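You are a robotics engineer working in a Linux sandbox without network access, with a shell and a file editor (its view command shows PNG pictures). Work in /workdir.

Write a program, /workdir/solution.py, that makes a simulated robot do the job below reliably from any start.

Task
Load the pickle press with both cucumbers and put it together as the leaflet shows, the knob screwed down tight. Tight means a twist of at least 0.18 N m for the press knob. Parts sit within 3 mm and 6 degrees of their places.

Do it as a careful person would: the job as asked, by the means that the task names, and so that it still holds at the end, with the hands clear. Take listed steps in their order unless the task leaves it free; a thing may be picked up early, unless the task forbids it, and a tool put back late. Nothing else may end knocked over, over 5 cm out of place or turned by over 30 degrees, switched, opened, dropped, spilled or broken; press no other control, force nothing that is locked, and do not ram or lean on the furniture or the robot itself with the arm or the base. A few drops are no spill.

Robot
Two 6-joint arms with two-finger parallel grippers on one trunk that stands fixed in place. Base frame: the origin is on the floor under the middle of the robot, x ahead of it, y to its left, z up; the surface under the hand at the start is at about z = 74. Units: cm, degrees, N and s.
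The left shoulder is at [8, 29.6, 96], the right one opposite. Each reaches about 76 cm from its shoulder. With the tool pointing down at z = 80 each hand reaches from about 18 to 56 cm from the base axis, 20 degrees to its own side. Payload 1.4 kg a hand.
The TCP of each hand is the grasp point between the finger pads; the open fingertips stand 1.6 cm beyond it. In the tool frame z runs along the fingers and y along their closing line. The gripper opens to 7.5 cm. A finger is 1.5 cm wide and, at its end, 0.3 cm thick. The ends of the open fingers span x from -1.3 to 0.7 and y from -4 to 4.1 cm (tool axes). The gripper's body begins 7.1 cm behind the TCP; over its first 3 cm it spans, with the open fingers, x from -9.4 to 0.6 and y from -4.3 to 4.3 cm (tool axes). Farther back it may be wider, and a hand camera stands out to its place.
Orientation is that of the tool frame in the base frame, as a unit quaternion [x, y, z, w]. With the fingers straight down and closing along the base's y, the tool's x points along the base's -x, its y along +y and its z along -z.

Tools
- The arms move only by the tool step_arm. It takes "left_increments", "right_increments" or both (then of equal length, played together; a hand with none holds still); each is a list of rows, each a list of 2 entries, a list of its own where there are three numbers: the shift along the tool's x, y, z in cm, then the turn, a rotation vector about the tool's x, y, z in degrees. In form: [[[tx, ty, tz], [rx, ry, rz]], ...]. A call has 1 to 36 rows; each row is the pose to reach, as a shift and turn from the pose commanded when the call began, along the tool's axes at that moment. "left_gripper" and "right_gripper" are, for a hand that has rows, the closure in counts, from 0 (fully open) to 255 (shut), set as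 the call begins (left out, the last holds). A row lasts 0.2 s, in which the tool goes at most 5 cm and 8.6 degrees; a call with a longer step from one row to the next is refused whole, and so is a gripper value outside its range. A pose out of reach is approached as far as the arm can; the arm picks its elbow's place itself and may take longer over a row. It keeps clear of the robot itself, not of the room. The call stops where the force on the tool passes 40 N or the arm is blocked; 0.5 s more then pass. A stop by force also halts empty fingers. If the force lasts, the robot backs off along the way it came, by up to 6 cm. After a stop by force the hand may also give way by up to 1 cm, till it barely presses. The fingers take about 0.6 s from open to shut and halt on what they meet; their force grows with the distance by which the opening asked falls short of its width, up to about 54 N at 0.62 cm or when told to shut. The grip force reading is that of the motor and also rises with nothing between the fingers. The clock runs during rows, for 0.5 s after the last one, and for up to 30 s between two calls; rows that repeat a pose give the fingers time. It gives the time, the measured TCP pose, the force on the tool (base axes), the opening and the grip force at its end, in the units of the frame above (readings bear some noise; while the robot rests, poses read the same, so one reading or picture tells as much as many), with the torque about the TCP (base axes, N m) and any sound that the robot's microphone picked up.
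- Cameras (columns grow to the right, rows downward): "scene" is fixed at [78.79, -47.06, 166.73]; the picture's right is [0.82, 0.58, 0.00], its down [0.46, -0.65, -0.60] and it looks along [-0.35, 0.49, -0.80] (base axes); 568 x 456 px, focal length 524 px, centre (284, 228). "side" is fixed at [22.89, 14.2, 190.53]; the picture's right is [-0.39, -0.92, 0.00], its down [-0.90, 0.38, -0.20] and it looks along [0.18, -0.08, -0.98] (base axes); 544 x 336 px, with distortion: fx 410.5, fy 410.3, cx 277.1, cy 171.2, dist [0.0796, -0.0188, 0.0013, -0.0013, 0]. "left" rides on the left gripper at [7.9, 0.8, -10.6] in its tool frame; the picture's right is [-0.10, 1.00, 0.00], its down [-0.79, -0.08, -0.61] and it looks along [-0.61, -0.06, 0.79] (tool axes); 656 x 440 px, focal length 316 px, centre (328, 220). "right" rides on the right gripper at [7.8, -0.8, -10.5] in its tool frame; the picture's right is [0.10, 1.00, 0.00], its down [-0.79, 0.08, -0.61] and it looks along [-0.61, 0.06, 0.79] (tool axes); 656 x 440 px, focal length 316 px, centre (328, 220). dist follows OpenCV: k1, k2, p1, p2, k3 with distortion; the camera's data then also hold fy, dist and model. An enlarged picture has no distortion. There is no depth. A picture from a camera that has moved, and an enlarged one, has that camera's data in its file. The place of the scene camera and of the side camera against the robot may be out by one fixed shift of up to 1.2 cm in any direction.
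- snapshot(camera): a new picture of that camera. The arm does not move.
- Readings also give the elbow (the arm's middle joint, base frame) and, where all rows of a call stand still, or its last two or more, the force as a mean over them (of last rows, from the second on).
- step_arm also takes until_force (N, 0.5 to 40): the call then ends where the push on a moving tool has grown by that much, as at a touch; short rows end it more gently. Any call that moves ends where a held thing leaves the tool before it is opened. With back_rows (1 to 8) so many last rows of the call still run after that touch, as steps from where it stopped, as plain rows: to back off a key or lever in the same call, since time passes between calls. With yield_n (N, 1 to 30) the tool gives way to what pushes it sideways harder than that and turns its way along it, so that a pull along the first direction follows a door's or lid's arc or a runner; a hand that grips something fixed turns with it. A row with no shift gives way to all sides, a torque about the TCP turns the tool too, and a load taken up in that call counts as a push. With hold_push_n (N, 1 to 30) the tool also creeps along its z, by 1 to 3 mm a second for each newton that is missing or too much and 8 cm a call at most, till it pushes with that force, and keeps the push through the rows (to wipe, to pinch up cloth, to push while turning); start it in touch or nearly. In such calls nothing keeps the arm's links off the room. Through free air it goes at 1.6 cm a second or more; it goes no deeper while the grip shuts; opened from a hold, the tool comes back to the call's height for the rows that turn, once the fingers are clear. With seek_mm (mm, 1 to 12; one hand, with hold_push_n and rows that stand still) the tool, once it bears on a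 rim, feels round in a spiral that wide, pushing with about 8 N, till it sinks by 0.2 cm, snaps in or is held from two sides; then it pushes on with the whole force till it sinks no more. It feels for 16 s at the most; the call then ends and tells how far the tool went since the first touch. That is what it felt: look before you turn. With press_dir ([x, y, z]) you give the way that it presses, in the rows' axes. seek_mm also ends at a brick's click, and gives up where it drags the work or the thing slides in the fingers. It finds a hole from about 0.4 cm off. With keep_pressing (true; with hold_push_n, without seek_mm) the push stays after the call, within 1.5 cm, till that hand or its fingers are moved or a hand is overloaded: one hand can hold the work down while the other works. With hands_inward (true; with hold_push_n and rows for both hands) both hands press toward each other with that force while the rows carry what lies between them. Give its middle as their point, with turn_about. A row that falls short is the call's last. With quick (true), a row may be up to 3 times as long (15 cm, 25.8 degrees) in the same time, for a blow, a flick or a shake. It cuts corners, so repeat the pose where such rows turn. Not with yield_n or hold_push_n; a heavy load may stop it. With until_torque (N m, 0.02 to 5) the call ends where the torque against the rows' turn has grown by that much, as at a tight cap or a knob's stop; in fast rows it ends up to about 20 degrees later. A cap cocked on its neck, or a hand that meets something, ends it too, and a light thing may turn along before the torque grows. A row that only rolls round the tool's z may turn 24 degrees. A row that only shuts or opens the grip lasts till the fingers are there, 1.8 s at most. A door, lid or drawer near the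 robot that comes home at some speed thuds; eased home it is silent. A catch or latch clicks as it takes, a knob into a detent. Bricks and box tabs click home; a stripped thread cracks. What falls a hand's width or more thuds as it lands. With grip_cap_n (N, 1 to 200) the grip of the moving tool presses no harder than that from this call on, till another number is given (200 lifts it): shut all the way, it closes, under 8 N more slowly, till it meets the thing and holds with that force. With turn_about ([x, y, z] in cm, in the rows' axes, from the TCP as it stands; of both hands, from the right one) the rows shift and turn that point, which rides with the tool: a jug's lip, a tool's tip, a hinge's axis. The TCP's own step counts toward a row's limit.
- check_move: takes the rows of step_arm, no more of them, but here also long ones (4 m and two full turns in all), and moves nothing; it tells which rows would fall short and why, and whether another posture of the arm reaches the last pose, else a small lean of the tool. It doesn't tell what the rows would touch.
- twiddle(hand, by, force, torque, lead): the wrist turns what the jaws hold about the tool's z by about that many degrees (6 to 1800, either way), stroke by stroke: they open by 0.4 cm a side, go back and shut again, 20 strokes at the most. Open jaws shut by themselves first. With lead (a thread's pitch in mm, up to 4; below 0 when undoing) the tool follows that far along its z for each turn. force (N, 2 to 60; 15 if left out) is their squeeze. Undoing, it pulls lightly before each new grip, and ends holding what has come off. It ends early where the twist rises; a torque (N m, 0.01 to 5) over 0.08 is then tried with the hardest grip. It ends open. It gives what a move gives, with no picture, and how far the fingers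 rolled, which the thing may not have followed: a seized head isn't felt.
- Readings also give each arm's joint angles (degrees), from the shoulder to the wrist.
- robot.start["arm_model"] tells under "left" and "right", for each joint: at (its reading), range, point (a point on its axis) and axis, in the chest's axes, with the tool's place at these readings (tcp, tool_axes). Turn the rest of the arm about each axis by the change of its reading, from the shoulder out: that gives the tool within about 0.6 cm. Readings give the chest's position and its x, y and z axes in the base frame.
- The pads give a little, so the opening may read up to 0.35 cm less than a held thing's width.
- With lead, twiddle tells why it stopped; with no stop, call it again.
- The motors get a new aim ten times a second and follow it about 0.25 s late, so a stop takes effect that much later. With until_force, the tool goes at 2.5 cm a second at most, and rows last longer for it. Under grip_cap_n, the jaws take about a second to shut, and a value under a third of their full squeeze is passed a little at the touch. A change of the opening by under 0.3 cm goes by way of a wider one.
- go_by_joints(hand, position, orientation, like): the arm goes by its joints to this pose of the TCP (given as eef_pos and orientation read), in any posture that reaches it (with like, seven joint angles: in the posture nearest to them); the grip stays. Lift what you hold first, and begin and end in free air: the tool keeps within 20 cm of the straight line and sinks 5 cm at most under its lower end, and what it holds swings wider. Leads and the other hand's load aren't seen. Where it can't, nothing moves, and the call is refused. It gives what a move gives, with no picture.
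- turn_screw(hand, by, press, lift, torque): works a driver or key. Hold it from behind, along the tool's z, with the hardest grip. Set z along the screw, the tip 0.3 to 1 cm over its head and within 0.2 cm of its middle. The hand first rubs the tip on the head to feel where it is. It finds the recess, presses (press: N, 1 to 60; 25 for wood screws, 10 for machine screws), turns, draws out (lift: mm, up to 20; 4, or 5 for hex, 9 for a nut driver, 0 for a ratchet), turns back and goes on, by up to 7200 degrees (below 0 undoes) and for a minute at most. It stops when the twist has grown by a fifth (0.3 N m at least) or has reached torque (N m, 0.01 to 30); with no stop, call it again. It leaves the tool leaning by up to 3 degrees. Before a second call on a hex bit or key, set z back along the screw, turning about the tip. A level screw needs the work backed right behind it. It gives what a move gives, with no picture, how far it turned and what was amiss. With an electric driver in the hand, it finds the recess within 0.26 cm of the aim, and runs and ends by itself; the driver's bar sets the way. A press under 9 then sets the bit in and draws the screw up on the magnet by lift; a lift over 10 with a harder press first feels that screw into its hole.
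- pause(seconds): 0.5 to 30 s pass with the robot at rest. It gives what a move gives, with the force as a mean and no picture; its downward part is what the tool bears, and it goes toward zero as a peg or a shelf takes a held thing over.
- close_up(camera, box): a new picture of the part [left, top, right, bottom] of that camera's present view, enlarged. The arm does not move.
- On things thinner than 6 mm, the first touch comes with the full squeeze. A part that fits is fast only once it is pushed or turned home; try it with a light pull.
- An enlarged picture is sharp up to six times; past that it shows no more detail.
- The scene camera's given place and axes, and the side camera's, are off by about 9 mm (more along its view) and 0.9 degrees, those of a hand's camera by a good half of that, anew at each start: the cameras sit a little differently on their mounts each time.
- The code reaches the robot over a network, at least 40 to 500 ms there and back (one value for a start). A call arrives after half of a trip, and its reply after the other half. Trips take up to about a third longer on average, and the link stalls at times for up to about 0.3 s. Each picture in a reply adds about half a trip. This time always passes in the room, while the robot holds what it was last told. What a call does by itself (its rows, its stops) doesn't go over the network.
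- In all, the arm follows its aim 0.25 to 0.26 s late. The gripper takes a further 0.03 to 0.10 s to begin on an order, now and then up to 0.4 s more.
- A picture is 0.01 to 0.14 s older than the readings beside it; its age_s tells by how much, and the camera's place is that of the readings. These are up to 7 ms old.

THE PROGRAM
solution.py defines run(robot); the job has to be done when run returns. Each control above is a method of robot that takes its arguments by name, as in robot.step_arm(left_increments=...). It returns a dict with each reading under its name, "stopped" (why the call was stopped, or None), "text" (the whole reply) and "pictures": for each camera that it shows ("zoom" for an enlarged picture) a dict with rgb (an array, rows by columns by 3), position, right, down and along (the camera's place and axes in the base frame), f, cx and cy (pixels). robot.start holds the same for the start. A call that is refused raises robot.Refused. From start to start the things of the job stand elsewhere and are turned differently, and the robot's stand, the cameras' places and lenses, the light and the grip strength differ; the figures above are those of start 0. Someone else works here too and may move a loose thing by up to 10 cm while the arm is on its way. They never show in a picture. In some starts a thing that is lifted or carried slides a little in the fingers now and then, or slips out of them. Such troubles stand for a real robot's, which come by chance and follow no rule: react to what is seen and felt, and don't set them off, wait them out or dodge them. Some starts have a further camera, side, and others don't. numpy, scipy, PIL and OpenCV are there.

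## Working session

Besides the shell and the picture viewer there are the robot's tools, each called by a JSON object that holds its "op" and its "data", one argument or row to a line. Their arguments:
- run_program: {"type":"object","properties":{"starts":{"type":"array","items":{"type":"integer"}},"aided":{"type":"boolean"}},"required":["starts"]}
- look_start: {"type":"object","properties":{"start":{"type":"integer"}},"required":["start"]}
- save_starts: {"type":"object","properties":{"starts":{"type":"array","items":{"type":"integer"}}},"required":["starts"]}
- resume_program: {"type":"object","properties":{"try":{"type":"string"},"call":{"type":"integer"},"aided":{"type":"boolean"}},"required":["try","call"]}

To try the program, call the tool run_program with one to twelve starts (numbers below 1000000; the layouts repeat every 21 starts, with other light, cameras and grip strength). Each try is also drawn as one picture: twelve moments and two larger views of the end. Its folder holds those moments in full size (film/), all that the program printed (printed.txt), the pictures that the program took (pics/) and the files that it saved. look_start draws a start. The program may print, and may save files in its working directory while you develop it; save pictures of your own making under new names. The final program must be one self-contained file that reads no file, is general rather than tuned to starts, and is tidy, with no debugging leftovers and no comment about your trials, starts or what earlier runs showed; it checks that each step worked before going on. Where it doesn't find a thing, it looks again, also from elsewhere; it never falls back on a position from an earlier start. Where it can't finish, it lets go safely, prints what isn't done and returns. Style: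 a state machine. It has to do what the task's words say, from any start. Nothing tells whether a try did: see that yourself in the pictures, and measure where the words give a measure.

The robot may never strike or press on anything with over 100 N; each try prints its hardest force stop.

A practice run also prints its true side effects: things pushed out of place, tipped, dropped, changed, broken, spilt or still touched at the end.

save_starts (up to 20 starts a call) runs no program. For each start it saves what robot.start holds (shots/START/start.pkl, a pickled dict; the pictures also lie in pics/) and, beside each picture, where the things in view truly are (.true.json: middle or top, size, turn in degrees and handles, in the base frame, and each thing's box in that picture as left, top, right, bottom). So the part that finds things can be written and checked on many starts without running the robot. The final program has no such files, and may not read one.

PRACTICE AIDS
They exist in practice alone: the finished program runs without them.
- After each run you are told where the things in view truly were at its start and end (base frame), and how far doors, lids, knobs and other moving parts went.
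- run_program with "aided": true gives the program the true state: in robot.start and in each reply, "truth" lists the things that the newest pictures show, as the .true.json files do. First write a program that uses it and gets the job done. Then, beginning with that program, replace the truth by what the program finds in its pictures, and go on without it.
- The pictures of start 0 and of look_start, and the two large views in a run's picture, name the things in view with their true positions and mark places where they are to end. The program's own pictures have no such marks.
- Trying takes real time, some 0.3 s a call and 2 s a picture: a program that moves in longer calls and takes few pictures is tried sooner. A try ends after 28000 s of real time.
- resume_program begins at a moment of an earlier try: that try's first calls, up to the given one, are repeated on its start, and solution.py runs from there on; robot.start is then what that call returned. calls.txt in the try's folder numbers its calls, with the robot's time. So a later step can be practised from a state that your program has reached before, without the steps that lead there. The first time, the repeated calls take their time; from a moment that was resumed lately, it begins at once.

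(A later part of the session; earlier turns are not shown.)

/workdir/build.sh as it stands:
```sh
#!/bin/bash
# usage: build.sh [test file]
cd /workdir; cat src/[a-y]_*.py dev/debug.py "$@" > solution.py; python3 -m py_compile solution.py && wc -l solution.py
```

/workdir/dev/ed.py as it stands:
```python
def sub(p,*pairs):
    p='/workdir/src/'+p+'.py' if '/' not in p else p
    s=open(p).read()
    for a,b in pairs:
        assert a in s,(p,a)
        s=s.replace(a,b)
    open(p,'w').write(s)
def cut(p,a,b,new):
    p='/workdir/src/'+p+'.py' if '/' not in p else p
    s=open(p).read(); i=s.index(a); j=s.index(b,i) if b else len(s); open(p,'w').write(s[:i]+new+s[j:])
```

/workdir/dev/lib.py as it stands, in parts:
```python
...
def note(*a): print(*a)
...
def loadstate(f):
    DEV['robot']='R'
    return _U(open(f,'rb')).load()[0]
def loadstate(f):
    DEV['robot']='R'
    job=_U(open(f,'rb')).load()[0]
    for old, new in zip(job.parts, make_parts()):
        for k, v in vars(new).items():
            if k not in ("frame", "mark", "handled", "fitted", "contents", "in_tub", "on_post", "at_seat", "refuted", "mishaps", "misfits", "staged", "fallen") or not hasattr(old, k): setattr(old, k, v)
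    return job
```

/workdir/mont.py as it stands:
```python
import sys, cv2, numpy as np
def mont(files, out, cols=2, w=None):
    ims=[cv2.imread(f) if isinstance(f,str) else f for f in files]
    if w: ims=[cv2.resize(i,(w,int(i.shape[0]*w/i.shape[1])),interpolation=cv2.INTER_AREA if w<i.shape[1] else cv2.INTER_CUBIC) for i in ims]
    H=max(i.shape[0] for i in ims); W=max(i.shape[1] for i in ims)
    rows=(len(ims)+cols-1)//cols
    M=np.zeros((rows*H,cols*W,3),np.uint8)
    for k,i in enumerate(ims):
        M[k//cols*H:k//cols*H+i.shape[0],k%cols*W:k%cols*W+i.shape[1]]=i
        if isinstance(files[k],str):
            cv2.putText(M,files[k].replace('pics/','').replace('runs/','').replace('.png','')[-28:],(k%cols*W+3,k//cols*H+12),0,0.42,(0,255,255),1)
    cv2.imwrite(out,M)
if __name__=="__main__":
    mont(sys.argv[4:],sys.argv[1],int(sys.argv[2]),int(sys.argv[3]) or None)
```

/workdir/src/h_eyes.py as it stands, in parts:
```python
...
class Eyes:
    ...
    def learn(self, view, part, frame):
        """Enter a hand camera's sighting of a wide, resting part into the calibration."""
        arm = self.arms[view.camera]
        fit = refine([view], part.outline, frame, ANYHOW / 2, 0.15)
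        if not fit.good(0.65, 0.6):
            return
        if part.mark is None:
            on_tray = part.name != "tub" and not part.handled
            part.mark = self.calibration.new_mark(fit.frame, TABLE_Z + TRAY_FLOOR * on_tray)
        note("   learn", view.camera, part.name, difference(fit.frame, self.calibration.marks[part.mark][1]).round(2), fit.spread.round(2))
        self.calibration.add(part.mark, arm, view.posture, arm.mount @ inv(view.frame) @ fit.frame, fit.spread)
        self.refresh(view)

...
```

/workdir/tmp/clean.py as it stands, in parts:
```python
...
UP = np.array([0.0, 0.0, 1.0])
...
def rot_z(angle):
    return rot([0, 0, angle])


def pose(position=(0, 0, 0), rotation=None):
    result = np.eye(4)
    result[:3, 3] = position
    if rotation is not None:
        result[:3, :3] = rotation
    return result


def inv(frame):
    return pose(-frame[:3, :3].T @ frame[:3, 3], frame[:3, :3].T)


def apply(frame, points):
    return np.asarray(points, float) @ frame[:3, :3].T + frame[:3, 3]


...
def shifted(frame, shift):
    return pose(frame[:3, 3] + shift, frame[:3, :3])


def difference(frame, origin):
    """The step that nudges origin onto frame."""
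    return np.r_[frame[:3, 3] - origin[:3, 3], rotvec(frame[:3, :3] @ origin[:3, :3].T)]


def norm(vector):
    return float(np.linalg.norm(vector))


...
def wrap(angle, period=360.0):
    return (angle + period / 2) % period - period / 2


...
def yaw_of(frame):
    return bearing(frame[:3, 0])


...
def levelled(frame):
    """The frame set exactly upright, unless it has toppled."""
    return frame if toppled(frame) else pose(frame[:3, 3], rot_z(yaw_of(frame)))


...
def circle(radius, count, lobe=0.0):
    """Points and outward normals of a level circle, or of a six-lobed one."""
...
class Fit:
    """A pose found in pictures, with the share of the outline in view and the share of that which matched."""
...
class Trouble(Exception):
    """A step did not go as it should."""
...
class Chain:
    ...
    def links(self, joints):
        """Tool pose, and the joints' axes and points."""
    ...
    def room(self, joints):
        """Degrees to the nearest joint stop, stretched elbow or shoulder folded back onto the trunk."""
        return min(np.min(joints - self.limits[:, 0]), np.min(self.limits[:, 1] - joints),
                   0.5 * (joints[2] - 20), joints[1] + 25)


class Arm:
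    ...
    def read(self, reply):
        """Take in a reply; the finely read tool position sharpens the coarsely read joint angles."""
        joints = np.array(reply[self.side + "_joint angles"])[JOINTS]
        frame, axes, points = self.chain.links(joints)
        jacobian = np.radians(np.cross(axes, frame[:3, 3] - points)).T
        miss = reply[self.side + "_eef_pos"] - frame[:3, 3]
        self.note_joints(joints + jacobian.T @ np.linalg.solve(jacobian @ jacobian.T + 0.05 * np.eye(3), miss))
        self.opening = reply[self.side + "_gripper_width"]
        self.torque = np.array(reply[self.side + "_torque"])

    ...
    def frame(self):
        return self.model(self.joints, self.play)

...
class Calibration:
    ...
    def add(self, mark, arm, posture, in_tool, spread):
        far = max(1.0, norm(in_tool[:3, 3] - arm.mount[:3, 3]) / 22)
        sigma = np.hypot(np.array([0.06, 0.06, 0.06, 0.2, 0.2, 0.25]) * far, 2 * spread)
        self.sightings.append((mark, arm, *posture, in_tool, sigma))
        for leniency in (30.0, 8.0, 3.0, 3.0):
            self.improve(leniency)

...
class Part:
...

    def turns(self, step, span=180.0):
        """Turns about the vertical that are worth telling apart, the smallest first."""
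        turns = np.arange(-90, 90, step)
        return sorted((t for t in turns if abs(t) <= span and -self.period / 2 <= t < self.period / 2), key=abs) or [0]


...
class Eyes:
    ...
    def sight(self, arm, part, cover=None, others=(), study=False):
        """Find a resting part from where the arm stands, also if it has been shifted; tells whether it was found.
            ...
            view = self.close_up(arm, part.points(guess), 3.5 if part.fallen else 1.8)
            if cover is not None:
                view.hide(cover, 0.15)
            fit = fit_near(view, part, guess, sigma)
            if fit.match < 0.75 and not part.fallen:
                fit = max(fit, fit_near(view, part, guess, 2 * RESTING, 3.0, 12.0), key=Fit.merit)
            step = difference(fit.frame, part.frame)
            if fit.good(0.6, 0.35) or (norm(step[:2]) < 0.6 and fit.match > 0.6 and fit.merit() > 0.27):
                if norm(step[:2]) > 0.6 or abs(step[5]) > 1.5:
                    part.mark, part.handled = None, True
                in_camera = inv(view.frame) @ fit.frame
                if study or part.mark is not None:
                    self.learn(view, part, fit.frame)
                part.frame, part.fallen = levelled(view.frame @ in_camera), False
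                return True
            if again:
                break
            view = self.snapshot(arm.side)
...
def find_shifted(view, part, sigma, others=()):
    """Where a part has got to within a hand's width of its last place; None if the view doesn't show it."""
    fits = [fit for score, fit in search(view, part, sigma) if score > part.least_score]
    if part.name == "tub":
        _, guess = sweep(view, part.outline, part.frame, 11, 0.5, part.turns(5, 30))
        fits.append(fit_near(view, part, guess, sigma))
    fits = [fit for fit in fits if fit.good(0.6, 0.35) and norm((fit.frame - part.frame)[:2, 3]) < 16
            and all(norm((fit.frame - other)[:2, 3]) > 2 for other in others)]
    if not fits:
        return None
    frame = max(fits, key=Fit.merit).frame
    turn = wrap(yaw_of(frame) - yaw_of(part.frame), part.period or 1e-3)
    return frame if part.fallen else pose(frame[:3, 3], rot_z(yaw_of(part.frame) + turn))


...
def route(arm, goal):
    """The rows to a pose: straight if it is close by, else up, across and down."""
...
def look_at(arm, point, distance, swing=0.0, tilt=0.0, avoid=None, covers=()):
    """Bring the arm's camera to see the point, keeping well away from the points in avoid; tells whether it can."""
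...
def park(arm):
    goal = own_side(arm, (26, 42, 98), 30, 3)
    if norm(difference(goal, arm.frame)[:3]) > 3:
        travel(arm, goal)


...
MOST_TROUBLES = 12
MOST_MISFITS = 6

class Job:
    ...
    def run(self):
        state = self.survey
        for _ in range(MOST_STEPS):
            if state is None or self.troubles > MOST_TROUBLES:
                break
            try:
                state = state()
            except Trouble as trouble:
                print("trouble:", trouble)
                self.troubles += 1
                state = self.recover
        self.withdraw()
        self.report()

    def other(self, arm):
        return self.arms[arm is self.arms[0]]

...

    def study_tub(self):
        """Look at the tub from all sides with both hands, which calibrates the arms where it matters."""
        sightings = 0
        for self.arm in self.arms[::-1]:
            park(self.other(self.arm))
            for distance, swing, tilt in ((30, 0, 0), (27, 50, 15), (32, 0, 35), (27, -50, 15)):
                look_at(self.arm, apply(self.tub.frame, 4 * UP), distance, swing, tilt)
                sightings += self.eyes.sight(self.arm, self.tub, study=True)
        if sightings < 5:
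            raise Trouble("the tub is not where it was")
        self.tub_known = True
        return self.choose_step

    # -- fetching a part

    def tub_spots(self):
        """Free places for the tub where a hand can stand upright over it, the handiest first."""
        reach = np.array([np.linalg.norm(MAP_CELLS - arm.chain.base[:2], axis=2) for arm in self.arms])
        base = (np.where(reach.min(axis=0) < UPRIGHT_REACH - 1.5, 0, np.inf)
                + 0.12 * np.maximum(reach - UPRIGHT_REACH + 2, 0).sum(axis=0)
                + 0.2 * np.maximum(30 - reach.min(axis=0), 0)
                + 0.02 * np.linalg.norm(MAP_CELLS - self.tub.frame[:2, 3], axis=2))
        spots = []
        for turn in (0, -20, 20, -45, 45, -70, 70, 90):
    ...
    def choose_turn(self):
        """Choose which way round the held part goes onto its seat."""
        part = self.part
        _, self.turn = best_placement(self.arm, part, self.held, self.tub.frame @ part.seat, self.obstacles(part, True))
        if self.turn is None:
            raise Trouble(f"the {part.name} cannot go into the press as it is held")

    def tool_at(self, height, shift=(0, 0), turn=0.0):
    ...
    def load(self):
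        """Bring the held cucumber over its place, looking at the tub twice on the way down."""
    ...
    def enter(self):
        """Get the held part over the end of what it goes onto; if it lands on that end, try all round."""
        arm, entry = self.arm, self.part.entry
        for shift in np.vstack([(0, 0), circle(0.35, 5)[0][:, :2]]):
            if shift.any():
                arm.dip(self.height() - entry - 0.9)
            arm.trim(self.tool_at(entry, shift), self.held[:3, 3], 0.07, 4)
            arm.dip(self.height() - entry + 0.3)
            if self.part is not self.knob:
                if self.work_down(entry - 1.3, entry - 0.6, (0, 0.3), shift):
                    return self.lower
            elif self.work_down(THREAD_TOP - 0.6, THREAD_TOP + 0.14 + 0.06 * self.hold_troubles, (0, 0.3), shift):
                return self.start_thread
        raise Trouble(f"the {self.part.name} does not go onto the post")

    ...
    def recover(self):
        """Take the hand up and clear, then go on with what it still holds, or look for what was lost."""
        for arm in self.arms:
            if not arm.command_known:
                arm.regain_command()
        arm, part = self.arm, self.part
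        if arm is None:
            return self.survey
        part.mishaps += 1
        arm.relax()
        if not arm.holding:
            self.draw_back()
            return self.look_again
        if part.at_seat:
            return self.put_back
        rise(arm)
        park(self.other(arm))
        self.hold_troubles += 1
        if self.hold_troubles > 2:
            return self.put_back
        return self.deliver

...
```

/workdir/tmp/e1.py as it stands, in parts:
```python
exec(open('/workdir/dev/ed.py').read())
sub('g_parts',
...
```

```bash
cd /workdir && head -125 runs/034_start53/notes.txt | sed -E "s/ l0.0//g; s/ +/ /g" | cut -c1-420
```

```text
0 0s STATE survey None None
3 7s fit fingers [-0.15 0.17 0.22] y0.1 l0.6 m0.92 v1.00 [0.01 0.01 0.02 0.14 0.14 0.2 ]
5 7s fit plate [55.75 18.12 74.57] y-1.9 l0.8 m1.00 v0.85 [0.04 0.01 0.04 0.13 0.1 0.06]
5 7s learn left plate [ 0. 0. 0.17 0.17 -0.78 0. ] [0.04 0.01 0.04 0.13 0.1 0.06]
6 7s fit tub [60.84 -4.55 73.98] y-92.0 l0.1 m0.90 v0.94 [0.06 0.05 0.05 0.11 0.08 0.15]
6 7s learn left tub [ 0. 0. -0.02 0.05 -0.08 -0. ] [0.06 0.05 0.05 0.11 0.08 0.15]
9 16s fit lid [ 59.79 -23.89 74.65] y1.5 l0.2 m0.77 v0.69 [0.09 0.17 0.11 0.18 0.21 0.23]
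9 16s learn left lid [ 0. 0. 0.25 0.11 0.14 -0. ] [0.08 0.17 0.1 0.17 0.21 0.23]
10 16s fit plate [54.93 17.98 74.23] y-1.9 l0.3 m0.94 v0.97 [0.02 0.01 0.03 0.13 0.1 0.05]
10 16s learn left plate [-0.33 -0.11 -0.17 0.28 -0.02 -0.12] [0.02 0.01 0.03 0.13 0.1 0.05]
13 23s fit plate [55.25 18.03 74.24] y-2.5 l0.6 m1.00 v0.92 [0.04 0.02 0.04 0.11 0.09 0.06]
13 23s learn left plate [ 0.45 0.28 -0.15 0.59 0.06 0.18] [0.04 0.02 0.04 0.11 0.09 0.06]
14 23s fit tub [59.65 -5.42 73.91] y-93.8 l0.2 m0.90 v0.84 [0.06 0.06 0.05 0.15 0.09 0.2 ]
14 23s learn left tub [ 0.04 0. -0.09 0.06 0.13 -0. ] [0.06 0.06 0.05 0.15 0.09 0.2 ]
17 32s fit fingers [ 0.48 0.01 -0.41] y-0.3 l0.7 m0.88 v1.00 [0.01 0.01 0.02 0.15 0.14 0.2 ]
19 32s fit lid [ 58.07 -24.89 75.22] y-2.8 l3.1 m1.00 v0.59 [0.06 0.01 0.05 0.3 0.19 0.1 ]
20 32s fit tub [59.94 -5.1 75.79] y83.5 l3.0 m0.91 v1.00 [0.06 0.03 0.04 0.11 0.1 0.14]
20 32s learn right tub [ 0.34 0.38 1.79 -1.9 -4.24 177.26] [0.06 0.03 0.04 0.11 0.1 0.14]
23 42s fit tub [61.44 -4.35 76.24] y82.4 l5.2 m0.94 v0.84 [0.05 0.03 0.05 0.14 0.13 0.15]
23 42s learn right tub [ 1.66 0.93 2.24 -4.57 -6.58 175.6 ] [0.05 0.03 0.05 0.14 0.13 0.15]
26 48s fit lid [ 61.88 -27.81 77.07] y-5.1 l4.8 m0.90 v0.74 [0.06 0.01 0.05 0.21 0.12 0.11]
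26 48s learn right lid [ 3.22 -3.49 2.67 1.08 -4.66 -5.26] [0.06 0.01 0.05 0.21 0.12 0.11]
27 48s fit tub [59.23 -5.62 74.28] y85.0 l0.7 m0.87 v0.83 [0.07 0.06 0.06 0.11 0.1 0.14]
27 48s learn right tub [ -0.19 0.47 0.28 -0.43 -1.02 179.08] [0.07 0.06 0.06 0.11 0.1 0.14]
27 48s places tub [(np.float64(1.61), '[59.32 -5.8 74.22] y-94.5')] [([60.4, -5.3, 79.0], -94.0, 0, 74.0)]
27 48s places first cucumber [(np.float64(2.48), '[56.47 32.43 75.51] y-4.2'), (np.float64(1.92), '[54.87 26.78 75.49] y-4.2'), (np.float64(0.41), '[54.65 29.38 75.44] y-7.8'), (np.float64(0.27), '[56.59 35.67 75.43] y-8.5')] [([57.0, 33.1, 75.7], -4.0, 11, 74.1), ([55.5, 27.5, 75.7], -4.0, 11, 74.1)]
27 48s places second cucumber [(np.float64(2.48), '[56.47 32.43 75.51] y-4.2'), (np.float64(1.92), '[54.87 26.78 75.49] y-4.2'), (np.float64(0.41), '[54.65 29.38 75.44] y-7.8'), (np.float64(0.27), '[56.59 35.67 75.43] y-8.5')] [([57.0, 33.1, 75.7], -4.0, 11, 74.1), ([55.5, 27.5, 75.7], -4.0, 11, 74.1)]
27 48s places plate [(np.float64(3.0), '[54.49 16.75 74.52] y-4.2')] [([55.4, 17.4, 75.8], -4.0, 0, 74.4)]
27 48s places sleeve [(np.float64(1.35), '[ 36.48 -32.1 73.88] y-10.0'), (np.float64(0.26), '[ 34.93 -30.07 73.91] y-2.2')] [([37.6, -31.2, 75.4], -174.0, 0, 74.0)]
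27 48s places lid [(np.float64(1.49), '[ 58.28 -26.1 74.26] y-0.5')] [([59.5, -25.1, 75.5], 0.0, 0, 74.4)]
27 48s places knob [(np.float64(4.15), '[ 43.2 -11.74 74.15] y2.6')] [([44.4, -11.3, 75.6], 69.0, 0, 74.0)]
27 48s STATE choose_step None None
27 48s STATE approach tub None
27 48s plan right tilt 30 [3.8 0. 7.3] [31.2 -0.8 74. ] y-94.5
30 85s fit tub [58.04 -4.35 73.46] y-94.8 l2.4 m0.90 v0.74 [0.02 0.02 0.02 0.14 0.11 0.12]
30 85s sight tub [58.04 -4.35 73.46] y-94.8 truth [([60.4, -5.3, 79.0], -94.0, 0, 74.0)]
32 88s fit tub [57.87 -4.5 73.32] y-95.3 l1.8 m0.76 v0.84 [0.02 0.03 0.02 0.16 0.12 0.17]
32 88s sight tub [57.87 -4.5 73.32] y-95.3 truth [([60.4, -5.3, 79.0], -94.0, 0, 74.0)]
32 88s STATE grasp tub right
35 93s grasp miss [0.06 0.12 0.11]
36 96s gripped 1.13 40.2
36 96s STATE lift tub right
39 100s fit held tub [57.44 -4.7 81.16] y-93.4 l1.3 m0.88 v0.71 [0.01 0.01 0.02 0.16 0.19 0.19]
39 100s in hand [ 0.01 0.22 0.06 1.11 -0.18 1.78] truth [([57.6, -6.3, 84.6], -93.0, 5, 78.7)]
39 100s SLID [-0.12 0.13 0.13 -1.46 -0.9 -1.29]
39 100s STATE deliver tub right
39 100s STATE set_down tub right
40 102s STOP stopped in row 5 (right hand): the force on the tool passed its limit at 40 N (the readings are from after the stop); the commanded pose is now the measured one []
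42 104s regained True
42 104s TROUBLE the right arm stopped short (stopped in row 5 (right hand): the force on the tool passed its limit at 40 N (the readings are from after the stop); the commanded pose is now the measured one)
42 104s STATE recover tub right
45 109s STATE deliver tub right
45 109s STATE set_down tub right
47 114s fit held tub [30.41 -1.58 75.24] y-95.1 l2.2 m0.80 v0.71 [0.02 0.02 0.02 0.2 0.27 0.25]
47 114s in hand [ 0.02 -0.15 -0.09 -0.56 -0.55 -0.47] truth [([33.4, -2.2, 80.2], -94.0, 4, 74.4)]
48 116s set down [ 0.09 -0.16 0.11]
48 116s before release [31.29 -0.96 74.11] y-94.8 l0.1 [([34.3, -1.7, 79.2], -87.0, 1, 74.0)] tub [([34.3, -1.7, 79.2], -87.0, 1, 74.0)]
50 119s opened ['[0. 0. 0.] y0.0 t0'] tub [([34.4, -1.8, 79.0], -87.0, 0, 74.0)]
53 124s STATE choose_step tub right
53 124s STATE study_tub tub right
56 128s fit tub [31.53 -0.29 73.64] y-88.7 l2.3 m0.99 v0.94 [0.01 0.02 0.03 0.18 0.14 0.12]
56 128s learn right tub [ 0. 0. -0.37 1.78 1.57 0.02] [0.01 0.02 0.03 0.18 0.14 0.12]
56 128s sight tub [31.9 -0.95 73.97] y-88.7 truth [([34.4, -1.8, 79.0], -87.0, 0, 74.0)]
59 132s fit tub [31.99 -1.18 74.14] y-88.8 l0.8 m0.93 v0.97 [0.01 0.03 0.03 0.13 0.11 0.09]
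59 132s learn right tub [-0. -0.18 0.15 0.82 0.53 0.04] [0.01 0.03 0.03 0.14 0.12 0.09]
59 132s sight tub [32.11 -1.43 74.06] y-88.7 truth [([34.4, -1.8, 79.0], -87.0, 0, 74.0)]
62 136s fit tub [32.11 -1.38 74.23] y-88.7 l0.8 m0.93 v0.98 [0.03 0.03 0.03 0.14 0.07 0.14]
62 136s learn right tub [-0.02 0.03 0.22 1.05 -0.07 0.29] [0.03 0.03 0.03 0.15 0.08 0.15]
62 136s sight tub [32.16 -1.74 74.04] y-88.5 truth [([34.4, -1.8, 79.0], -87.0, 0, 74.0)]
65 140s fit tub [32.1 -1.6 73.83] y-88.4 l0.5 m0.89 v0.91 [0.01 0.01 0.02 0.14 0.09 0.1 ]
65 140s learn right tub [-0.07 0.09 -0.18 0.5 0.27 0.11] [0.01 0.01 0.02 0.15 0.1 0.1 ]
65 140s sight tub [32.14 -1.7 73.89] y-88.4 truth [([34.4, -1.8, 79.0], -87.0, 0, 74.0)]
69 151s fit tub [33.01 -2.5 74.09] y-87.8 l0.1 m0.94 v1.00 [0.02 0.03 0.04 0.15 0.16 0.14]
69 151s learn left tub [0. 0. 0.13 0.14 0.14 0. ] [0.02 0.03 0.04 0.17 0.18 0.14]
69 151s sight tub [33.02 -2.52 74.01] y-87.9 truth [([34.4, -1.8, 79.0], -87.0, 0, 74.0)]
72 155s fit tub [33.03 -2.48 74.07] y-87.8 l0.1 m0.85 v0.88 [0.01 0.01 0.02 0.14 0.1 0.1 ]
72 155s learn left tub [0.02 0.01 0.07 0.18 0.11 0.06] [0.01 0.01 0.02 0.16 0.11 0.11]
72 155s sight tub [33.03 -2.53 74.03] y-87.8 truth [([34.4, -1.8, 79.0], -87.0, 0, 74.0)]
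75 159s fit tub [33.09 -2.46 74.09] y-87.7 l0.1 m0.93 v0.94 [0.02 0.02 0.02 0.09 0.08 0.09]
75 159s learn left tub [ 0.07 0.06 0.09 -0.01 -0.09 0.08] [0.02 0.02 0.03 0.09 0.09 0.09]
75 159s sight tub [33.06 -2.45 74.04] y-87.7 truth [([34.4, -1.8, 79.0], -87.0, 0, 74.0)]
78 163s fit tub [33.02 -2.41 74.03] y-87.7 l0.5 m0.97 v0.81 [0.01 0.02 0.03 0.13 0.11 0.1 ]
78 163s learn left tub [-0.01 0.08 0.03 0.27 0.54 0.02] [0.01 0.02 0.03 0.15 0.12 0.1 ]
78 163s sight tub [33.06 -2.48 74.03] y-87.7 truth [([34.4, -1.8, 79.0], -87.0, 0, 74.0)]
78 163s errors [ 0.48 0.21 0.09 0.9 -1.25 -1.87 0. 0.04 0.07 0.21 0. -0. -0.14 0. 0. -0.03 -0.08 -0.03 -0.24 -0.32 -0.09 -0.02 -0.95 -0. -0. 0. 0. 0.01 0.13 0.04] [ 0.23 0.55 0.59 5.33 1.27 -1.25 0. 0.02 0.11 0.2 0. -0. -0.13 -0.02 0. -0.02 -0.11 -0.03 0.24 0.32 -0.15 -0.35 -0.74 0. -0. 0.01 0.01 0.17 -0.02 -0.05]
78 163s STATE choose_step tub left
78 163s STATE approach first cucumber left
78 163s plan left tilt 26 [ 5. 0. -1.2] []
81 175s fit first cucumber [56.15 32.06 75.69] y-4.5 m1.00 v0.63 [0.14 0.02 0.1 0.3 0.3 0.31]
81 175s sight first cucumber [56.15 32.06 75.69] y-4.5 truth [([57.0, 33.1, 75.7], -4.0, 11, 74.1), ([55.5, 27.5, 75.7], -4.0, 11, 74.1)]
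83 177s fit first cucumber [56.26 32.08 75.7 ] y-4.6 m0.97 v0.69 [0.18 0.02 0.1 0.3 0.3 0.27]
83 177s sight first cucumber [56.26 32.08 75.7 ] y-4.6 truth [([57.0, 33.1, 75.7], -4.0, 11, 74.1), ([55.5, 27.5, 75.7], -4.0, 11, 74.1)]
83 177s STATE grasp first cucumber left
86 183s grasp miss [ 0.52 -0.16 0.08]
90 190s grasp miss [ 0.22 -0.13 -0.01]
91 193s gripped 2.5 19.4
91 193s STATE lift first cucumber left
93 197s STOP stopped in row 8 (left hand): the held thing left the tool; the commanded pose is now the measured one []
95 199s regained True
95 199s TROUBLE it slipped out of the left hand
95 199s STATE recover first cucumber left
100 208s STATE look_again first cucumber left
100 208s LOOK AGAIN first cucumber [([56.9, 33.5, 75.7], -4.0, 23, 74.0), ([55.5, 27.5, 75.7], -4.0, 11, 74.1)]
103 210s fit first cucumber [56.25 32.4 75.69] y-4.5 m0.98 v1.00 [0.05 0.01 0.08 0.3 0.27 0.15]
103 210s sight first cucumber [56.25 32.4 75.69] y-4.5 truth [([56.9, 33.5, 75.7], -4.0, 23, 74.0), ([55.5, 27.5, 75.7], -4.0, 11, 74.1)]
103 210s STATE choose_step first cucumber left
103 210s STATE approach first cucumber left
103 210s plan left tilt 36 [-3.5 0. 3.6] []
106 224s fit first cucumber [56.15 32.38 75.68] y-4.5 l0.1 m0.92 v1.00 [0.14 0.01 0.09 0.3 0.24 0.17]
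106 224s sight first cucumber [56.15 32.38 75.68] y-4.5 truth [([56.9, 33.5, 75.7], -4.0, 23, 74.0), ([55.5, 27.5, 75.7], -4.0, 11, 74.1)]
108 226s fit first cucumber [56.29 32.45 75.7 ] y-4.5 l0.1 m0.85 v1.00 [0.17 0.01 0.08 0.3 0.24 0.17]
108 226s sight first cucumber [56.29 32.45 75.7 ] y-4.5 truth [([56.9, 33.5, 75.7], -4.0, 23, 74.0), ([55.5, 27.5, 75.7], -4.0, 11, 74.1)]
108 226s STATE grasp first cucumber left
111 233s grasp miss [ 0.02 -0.01 0.14]
112 237s gripped 2.5 19.2
112 237s STATE lift first cucumber left
115 241s fit held first cucumber [55.77 31.95 89.29] y-3.8 l1.8 m0.94 v0.61 [0.24 0.03 0.11 1.5 0.47 0.2 ]
115 241s in hand [-0.06 -0.04 0.23 -0.02 0.39 0.5 ] truth [([56.6, 33.0, 89.1], -3.0, 14, 87.3), ([55.5, 27.6, 75.7], -4.0, 11, 74.1)]
115 241s STATE deliver first cucumber left
115 241s STATE load first cucumber left
117 247s fit tub [32.9 -2.47 74.07] y-88.1 l0.4 m0.92 v0.83 [0.01 0.03 0.02 0.12 0.12 0.09]
117 247s learn left tub [-0.15 0.01 0.07 -0.3 0.37 -0.32] [0.01 0.03 0.02 0.12 0.14 0.09]
117 247s sight tub [33.09 -2.5 74.04] y-88.2 truth [([34.4, -1.8, 79.0], -87.0, 0, 74.0)]
118 247s fit held first cucumber [35.95 -1.82 85.42] y-87.2 l3.7 m1.00 v0.63 [0.02 0.24 0.11 0.46 1.5 0.21]
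118 247s in hand [-0.02 0.1 0.1 1.54 0.11 0.52] truth [([37.2, -1.0, 85.4], -86.0, 7, 83.6), ([55.5, 27.6, 75.7], -4.0, 11, 74.1)]
```

```bash
cd /workdir && grep -E "learn .* -?1[67][0-9]\.[0-9]* *\]" runs/03*/notes.txt | cut -c1-150; grep -E "^(3[7-9]|4[0-8]) " runs/034_start53/moves.txt | cut -c1-260; echo; for d in runs/034_*; do echo $d $(grep -A40 "STATE study_tub" $d/notes.txt | grep "learn left" | head -1 | cut -c1-90); done; ./py mont.py tmp/o.png 2 650 runs/034_start53/v0039* runs/034_start53/v0047* runs/034_start53/film/01* runs/034_start53/film/02*
```

```text
runs/030_start14/notes.txt:19 35s    learn right lid [  -0.17    0.74   -0.69   -1.44   -0.79 -178.07] [0.05 0.01 0.05 0.16 0.13 0.13]
runs/030_start14/notes.txt:20 35s    learn right tub [  -1.51    1.08   -0.99   -1.54   -0.81 -176.48] [0.05 0.05 0.05 0.14 0.12 0.15]
runs/030_start14/notes.txt:23 49s    learn right lid [   0.6     2.27   -0.55   -1.53   -0.28 -175.41] [0.07 0.03 0.08 0.22 0.18 0.17]
runs/030_start14/notes.txt:31 97s    learn left tub [  -0.03   -0.04    0.15   -0.31   -0.31 -179.98] [0.01 0.01 0.02 0.14 0.09 0.11]
runs/030_start14/notes.txt:33 99s    learn left tub [  -0.04   -0.06    0.18   -0.21   -0.49 -179.96] [0.01 0.01 0.02 0.13 0.09 0.12]
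runs/030_start15/notes.txt:9 21s    learn left tub [ -0.49   0.03  -0.12   0.29   0.07 179.58] [0.05 0.04 0.05 0.24 0.13 0.23]
runs/030_start24/notes.txt:9 20s    learn left tub [ -0.09  -0.07  -0.48  -0.6   -0.02 179.28] [0.05 0.03 0.06 0.19 0.14 0.15]
runs/033_start35/notes.txt:20 35s    learn right tub [  -0.2     0.08   -0.11   -0.2     0.08 -179.41] [0.06 0.05 0.06 0.16 0.12 0.16]
runs/033_start35/notes.txt:31 92s    learn left tub [  -0.03    0.03    0.14   -0.2    -0.21 -179.95] [0.01 0.01 0.02 0.15 0.09 0.12]
runs/033_start36/notes.txt:10 18s    learn left tub [ -0.52  -0.1   -0.24   0.16   0.47 179.35] [0.05 0.04 0.05 0.21 0.13 0.2 ]
runs/034_start45/notes.txt:9 19s    learn left tub [ -0.15  -0.3   -0.28  -0.32  -0.75 179.99] [0.04 0.04 0.05 0.22 0.13 0.2 ]
runs/034_start53/notes.txt:20 32s    learn right tub [  0.34   0.38   1.79  -1.9   -4.24 177.26] [0.06 0.03 0.04 0.11 0.1  0.14]
runs/034_start53/notes.txt:23 42s    learn right tub [  1.66   0.93   2.24  -4.57  -6.58 175.6 ] [0.05 0.03 0.05 0.14 0.13 0.15]
runs/034_start53/notes.txt:27 48s    learn right tub [ -0.19   0.47   0.28  -0.43  -1.02 179.08] [0.07 0.06 0.06 0.11 0.1  0.14]
37 right 5 0 at [ 24.3  56.9  48.8  37.5  80.7 -15.3] step [ 0.02 -1.37 -4.27  5.63  0.01  0.02] lead [ 0.2  -0.93 -1.33  0.62  0.53  0.59] off [-0.02  0.31  0.27  0.46 -0.01  0.18]
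38 right 4 1 at [ 24.3  58.4  32.1  52.8  80.7 -15.3] step [  0.04   1.17 -16.98  14.83   0.02  -0.17] lead [ 0.2   1.47 -1.33  0.62  0.53 -0.52] off [ 0.04  0.76  1.03 -0.04  0.09 -0.14]
43 right 1 0 at [ 24.8  64.3  32.2  58.1  80.9 -14.8] step [0. 0. 0. 0. 0. 0.] lead [-0.1   0.1  -0.6   0.11 -0.1   0.03] off [ 0.   -0.64  0.51 -0.33 -0.1  -0.  ]
44 right 5 0 at [ 24.8  60.5  32.7  57.7  80.8 -14.8] step [-0.   -3.11  0.   -0.   -0.   -0.  ] lead [-0.1  -0.96 -0.6  -0.42 -0.1   0.03] off [-0.06  1.47 -0.8   0.43  0.12 -0.  ]
45 right 2 1 at [ 24.7  56.5  34.   59.   80.8 -14.8] step [-0.02 -5.46  2.07  0.86 -0.12 -0.01] lead [-0.1  -0.96  0.45  0.64 -0.73  0.03] off [ 0.03  1.47 -0.87  0.92  0.02  0.01]
46 right 21 1 at [ 50.1  14.7 119.9   9.1  95.1   7.7] step [ 25.43 -43.29  86.81 -50.86  14.26  22.51] lead [ 0.2   1.12  0.77 -0.45  0.53  0.59] off [ 0.01  0.8  -0.    1.29 -0.38  0.3 ]
48 right 5 0 at [ 49.7  17.7 122.1   4.   94.    7.3] step [-0.45  2.23  2.02 -6.48 -0.71 -0.76] lead [-0.41  0.81  0.77 -0.77 -0.71 -0.53] off [-0.52 -0.58 -0.41  1.09 -0.19 -0.06]

runs/034_start42 47 121s learn left tub [-0.11 0.04 0.11 -0.08 0.5 0.01] [0.02 0.01 0.03 0.13 0.19
runs/034_start43 66 160s learn left tub [0.06 0.08 0.06 0.33 0.05 0.25] [0.02 0.03 0.04 0.16 0.16 0.13]
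runs/034_start44 44 105s learn left tub [-0.06 0.04 0.17 -0.12 0.32 0.05] [0.02 0.01 0.03 0.14 0.19
runs/034_start45 63 156s learn left tub [-0.41 0.11 0.01 0.22 0.32 0.04] [0.01 0.02 0.03 0.17 0.16
runs/034_start46 68 146s learn left tub [-0.07 0.14 0.38 0.11 0.48 0.05] [0.01 0.02 0.03 0.18 0.14
runs/034_start47 49 117s learn left tub [-0.15 -0.05 -0. -0.21 -0.02 0.04] [0.02 0.01 0.03 0.14 0.23
runs/034_start48 45 104s learn left tub [ 0. 0. 0.06 -0.38 0.61 0. ] [0.02 0.01 0.03 0.16 0.19
runs/034_start49 65 145s learn left tub [-0.04 0.11 0.11 0.12 0.06 0.07] [0.02 0.03 0.03 0.16 0.14
runs/034_start50 46 115s learn left tub [-0.01 -0.03 0.09 -0.09 0.3 0.15] [0.03 0.01 0.03 0.13 0.15
runs/034_start51 72 146s learn left tub [0. 0. 0.06 0.11 0.51 0. ] [0.01 0.01 0.02 0.17 0.16 0.1 ]
runs/034_start52 66 150s learn left tub [ 0.01 -0.11 0.12 -0.12 0.29 -0.04] [0.02 0.03 0.04 0.18 0.18
runs/034_start53 69 151s learn left tub [0. 0. 0.13 0.14 0.14 0. ] [0.02 0.03 0.04 0.17 0.18 0.14]
```

View /workdir/tmp/o.png

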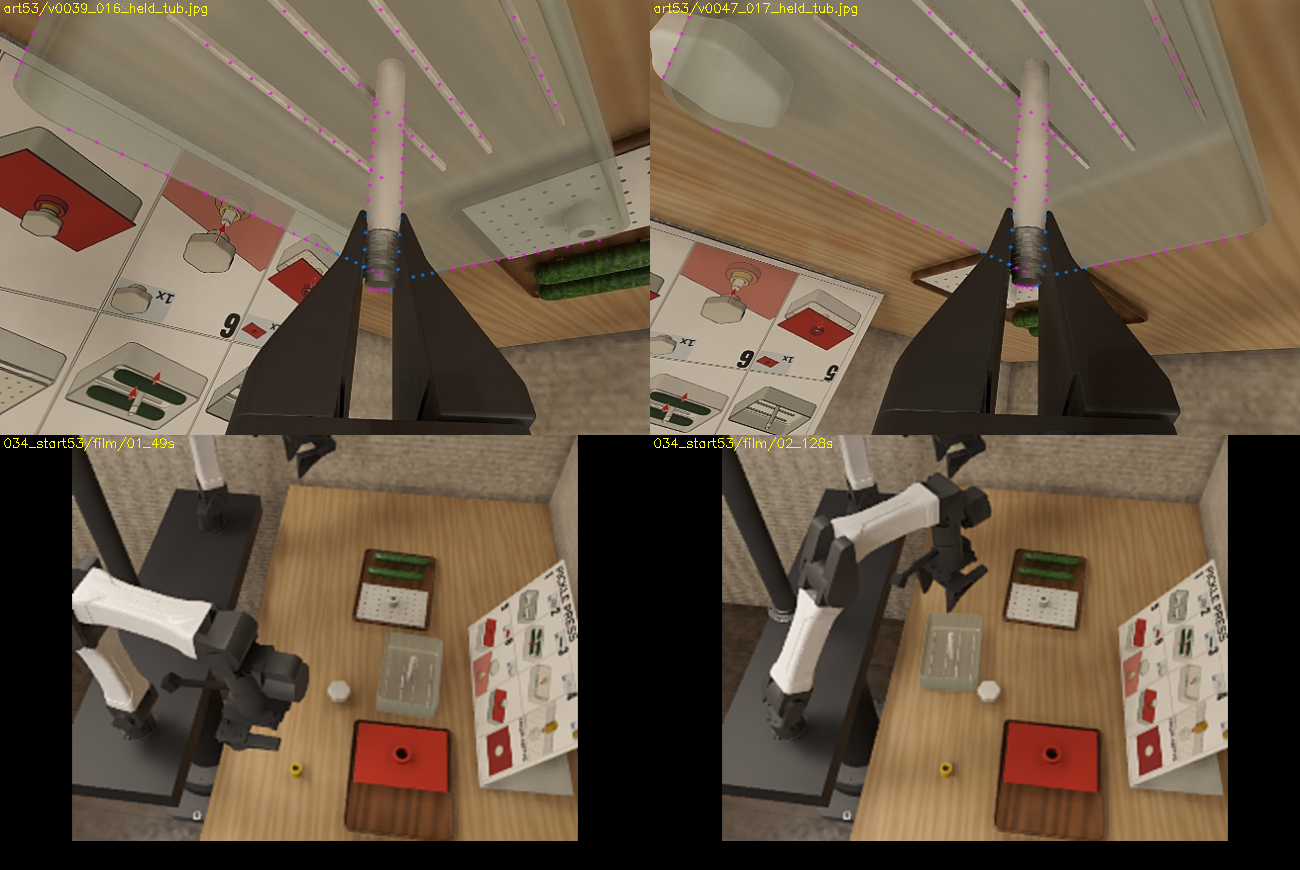

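```bash
cd /workdir && cat > tmp/c2.py <<'E'
exec(open('/workdir/dev/lib.py').read())
job=loadstate('runs/034_start53/s0039_set_down.pkl')
arm=job.arm
p=route(arm,shifted(job.spots[0]@inv(job.held),2*UP))
print(np.array(p[:8]).round(1))
for d in sorted(glob.glob('runs/03[034]_*')):
    ms=[]
    with open(d+'/moves.pkl','rb') as f:
        while True:
            try: ms.append(pickle.load(f))
            except EOFError: break
    print(d[-7:],round(min(m['aims'][:,2].min() for m in ms),1),end='; ')
for e in (40,30,26,22,18,14):
    j=np.array([20,60,e,55,90,0.]);T,ax,pt=arm.chain.links(j)
    J=np.vstack([np.cross(ax,T[:3,3]-pt).T/100,ax.T]); print(e,np.linalg.norm(np.linalg.inv(J.T)[:3,1:4],axis=0).round(1))
E
./py tmp/c2.py; grep -h FINAL runs/034*/notes.txt | sed -E "s/ l0.0//g; s/ +/ /g" | awk -F"'\\\\] \\\\['" '{print $5}'
```

```text
[[ 24.3  59.9  30.   55.2  80.8 -15.3]
 [ 24.3  61.   26.5  57.6  80.8 -15.3]
 [ 24.7  60.3  27.6  57.2  81.  -15. ]
 [ 26.1  57.4  32.4  55.3  81.8 -13.7]
 [ 28.4  52.9  39.7  52.3  83.  -11.7]
 [ 30.6  48.3  47.   49.4  84.3  -9.7]
 [ 32.8  43.8  54.4  46.5  85.5  -7.7]
 [ 35.1  39.3  61.7  43.6  86.7  -5.8]]
start13 31.7; start14 17.6; start15 22.4; start16 29.0; start17 23.9; start18 25.3; start19 26.3; start24 34.7; start25 29.3; start26 28.2; start27 22.7; start29 31.4; start34 30.8; start35 19.9; start36 22.0; start37 30.4; start39 23.6; start42 20.3; start43 21.9; start44 22.9; start45 26.2; start46 29.2; start47 26.5; start48 20.8; start49 31.9; start50 33.8; start51 35.9; start52 22.5; start53 21.8; 40 [ 8.6 17.1  9. ]
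30 [13.5 27.4 14.2]
26 [17.9 36.3 18.7]
22 [26.4 53.9 27.6]
18 [ 51.1 104.6  53.5]
14 [ 874.9 1790.4  915.5]
[-0.14 3.3 1.7 ] y-180.0 t11', '[-0.16 -3.2 1.7 ] y-180.0 t11']
[-0.23 3.22 1.7 ] y-180.0 t11', '[-0.06 -3. 1.7 ] y-179.0 t11']
[ 0.04 -3.2 1.7 ] y-1.0 t34', '[0.06 3.4 1.7 ] y0.0 t11']
[0.08 3.2 1.7 ] y-1.0 t34', '[ 0.11 -3.16 1.7 ] y-1.0 t11']
[ 0.07 -3.2 1.7 ] y0.0 t11', '[-0.06 3.1 1.7 ] y2.0 t11']
[-0.1 -3.35 1.7 ] y2.0 t11', '[0.08 3.25 1.7 ] y-0.0 t11']
[-0.17 -3.2 1.7 ] y-1.0 t11', '[-0.04 3.01 1.7 ] y0.0 t11']
[ 0.16 -3.23 1.7 ] y-1.0 t11', '[-0.06 3.22 1.7 ] y-0.0 t11']
[-0.28 3.15 1.7 ] y-180.0 t11', '[-0.13 -3.16 1.7 ] y-180.0 t11']
[ 0.16 -3.1 1.7 ] y0.0 t11', '[0.13 3.21 1.7 ] y0.0 t11']
[ 0.07 -3.3 1.7 ] y-1.0 t11', '[0.03 3.21 1.7 ] y0.0 t11']
```

```bash
cd /workdir && cat > tmp/e2.py <<'E'
exec(open('/workdir/dev/ed.py').read())
sub('e_arm',('0.5 * (joints[2] - 20), joints[1] + 25)','0.75 * (joints[2] - 28), joints[1] + 25)'),
 ('note_joints','take_joints'))
sub('h_eyes',('note_joints','take_joints'),
('''        note("   learn", view.camera, part.name, difference(fit.frame, self.calibration.marks[part.mark][1]).round(2), fit.spread.round(2))
        self.calibration.add(part.mark, arm, view.posture, arm.mount @ inv(view.frame) @ fit.frame, fit.spread)''',
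'''        frame = part.turned_like(fit.frame, self.calibration.marks[part.mark][1])
        note("   learn", view.camera, part.name, difference(frame, self.calibration.marks[part.mark][1]).round(2), fit.spread.round(2))
        self.calibration.add(part.mark, arm, view.posture, arm.mount @ inv(view.frame) @ frame, fit.spread)'''),
('''    frame = max(fits, key=Fit.merit).frame
    turn = wrap(yaw_of(frame) - yaw_of(part.frame), part.period or 1e-3)
    return frame if part.fallen else pose(frame[:3, 3], rot_z(yaw_of(part.frame) + turn))''',
'''    frame = max(fits, key=Fit.merit).frame
    return frame if part.fallen else part.turned_like(levelled(frame), part.frame)'''),
('''                if norm(step[:2]) > 0.6 or abs(step[5]) > 1.5:
''','''                if max(norm(step[:2]) / 0.6, abs(step[5]) / 1.5) > (3 if study else 1):
'''),
)
sub('g_parts',('''    def turns(self, step''','''    def turned_like(self, frame, other):
        """Of the poses in which the part looks as in this one, the nearest to the other."""
        turn = yaw_of(other) - yaw_of(frame)
        return frame @ pose(rotation=rot_z(turn - wrap(turn, self.period) if self.period else turn))

    def turns(self, step'''))
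cut('k_job','    def study_tub(self):','    # -- fetching','''    def study_tub(self):
        """Look at the tub from all sides with both hands, which calibrates the arms where it matters.

        A last look with the first hand shows whether the tub has stayed in place meanwhile.
        """
        tub, sightings = self.tub, self.eyes.calibration.sightings
        earlier, seen = len(sightings), 0
        for self.arm in self.arms[::-1]:
            park(self.other(self.arm))
            for distance, swing, tilt in ((30, 0, 0), (27, 50, 15), (32, 0, 35), (27, -50, 15)):
                look_at(self.arm, apply(tub.frame, 4 * UP), distance, swing, tilt)
                seen += self.eyes.sight(self.arm, tub, study=True)
        park(self.arm)
        self.arm = self.other(self.arm)
        look_at(self.arm, apply(tub.frame, 4 * UP), 32, 0, 25)
        if seen < 5 or not self.eyes.sight(self.arm, tub) or tub.mark is None:
            del sightings[earlier:]
            raise Trouble("the hands do not agree where the tub is")
        note("errors", *[arm.errors.round(2) for arm in self.arms])
        self.tub_known = True
        return self.choose_step

''')
sub('k_job',('''        if self.turn is None:
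            raise''','''        if self.turn is None:
            self.hold_troubles = MOST_HOLD_TROUBLES
            raise'''),
('if self.hold_troubles > 2:','if self.hold_troubles > MOST_HOLD_TROUBLES:'),
('MOST_MISFITS = 6','MOST_HOLD_TROUBLES = 2\nMOST_MISFITS = 6'),
('circle(0.35, 5)[0][:, :2]','circle(0.35 + 0.25 * self.hold_troubles, 5 + 3 * self.hold_troubles)[0][:, :2]'),
('''            except Trouble as trouble:
                note''','''            except (Trouble, ValueError, cv2.error) as trouble:
                note'''),
)
E
./py tmp/e2.py; ./build.sh; cat dev/cuk.py; ./py dev/cuk.py runs/034_start* | cut -c1-200 | head -70
```

```text
2304 solution.py
exec(open('/workdir/dev/lib.py').read())
import re
def mine(line,sgn):
    out=[]
    for m in re.finditer(r"'\[(.*?)\] y(\S+) l\S+ t(\d+)'",line):
        p=np.array(m[1].split(),float)
        if abs(p[1])<6 and abs(p[0])<3 and p[1]*sgn>0: return (p[:2]*flip).round(2).tolist(),int(m[3])
for d in sys.argv[1:]:
    lines=open(d+'/notes.txt').read().split('\n')
    for f in sorted(glob.glob(d+'/s*_bed.pkl')):
        c=int(f.split('/s')[-1][:4])
        job=loadstate(f); arm,part,tub=job.arm,job.part,job.tub
        truth=_U(open(f,'rb')).load()[3]
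        flip=1 if abs(wrap(truth['tub']['yaw']-yaw_of(tub.frame)))<90 else -1
        cost,turn=best_placement(arm,part,job.held,tub.frame@part.seat,job.obstacles(part))
        if turn is None: print('none'); continue
        tool=tub.frame@part.seat@turn@inv(job.held)
        seg=[l for l in lines if l and c-12<=int(l.split()[0])<=c+22]
        dn=[l for l in seg if '  down' in l and int(l.split()[0])>c]; ck=[l for l in seg if 'CHECK '+part.name in l and int(l.split()[0])>c]; op=[l for l in seg if 'opened' in l and int(l.split()[0])>c]
        gr=[l.split()[3] for l in seg if 'gripped' in l]
        if not dn or not ck: continue
        r=inv(tub.frame)@tool; sgn=np.sign(part.seat[1,3])*flip
        rad=abs(wrap(bearing(tool[:3,3]-arm.chain.base)-yaw_of(tub.frame),180))
        print(d[-2:],c,part.name[:3],arm.side[0],'R' if part.at_seat else ' ','rad',round(rad),'tilt',round(tilt_of(job.held)),'pad %.1f'%apply(r,PAD)[0],'roll',round(lean_of(turn)),'post %.2f'%min(clearance(shifted(tool,h*UP),o,tub.post()) for h in (0,2,4,6) for o in (2.6,3.4)),'rim %.2f'%clearance(tool,3.4,tub.rim()),gr[:1], 'est',re.search(r'down (\[.*?\])',dn[0])[1],mine(dn[0],sgn),mine(op[0],sgn),mine(ck[0],sgn))Traceback (most recent call last):
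  File "/workdir/dev/cuk.py", line 15, in <module>
    cost,turn=best_placement(arm,part,job.held,tub.frame@part.seat,job.obstacles(part))
                                                                   ~~~~~~~~~~~~~^^^^^^
TypeError: Job.obstacles() missing 1 required positional argument: 'in_tub'
```

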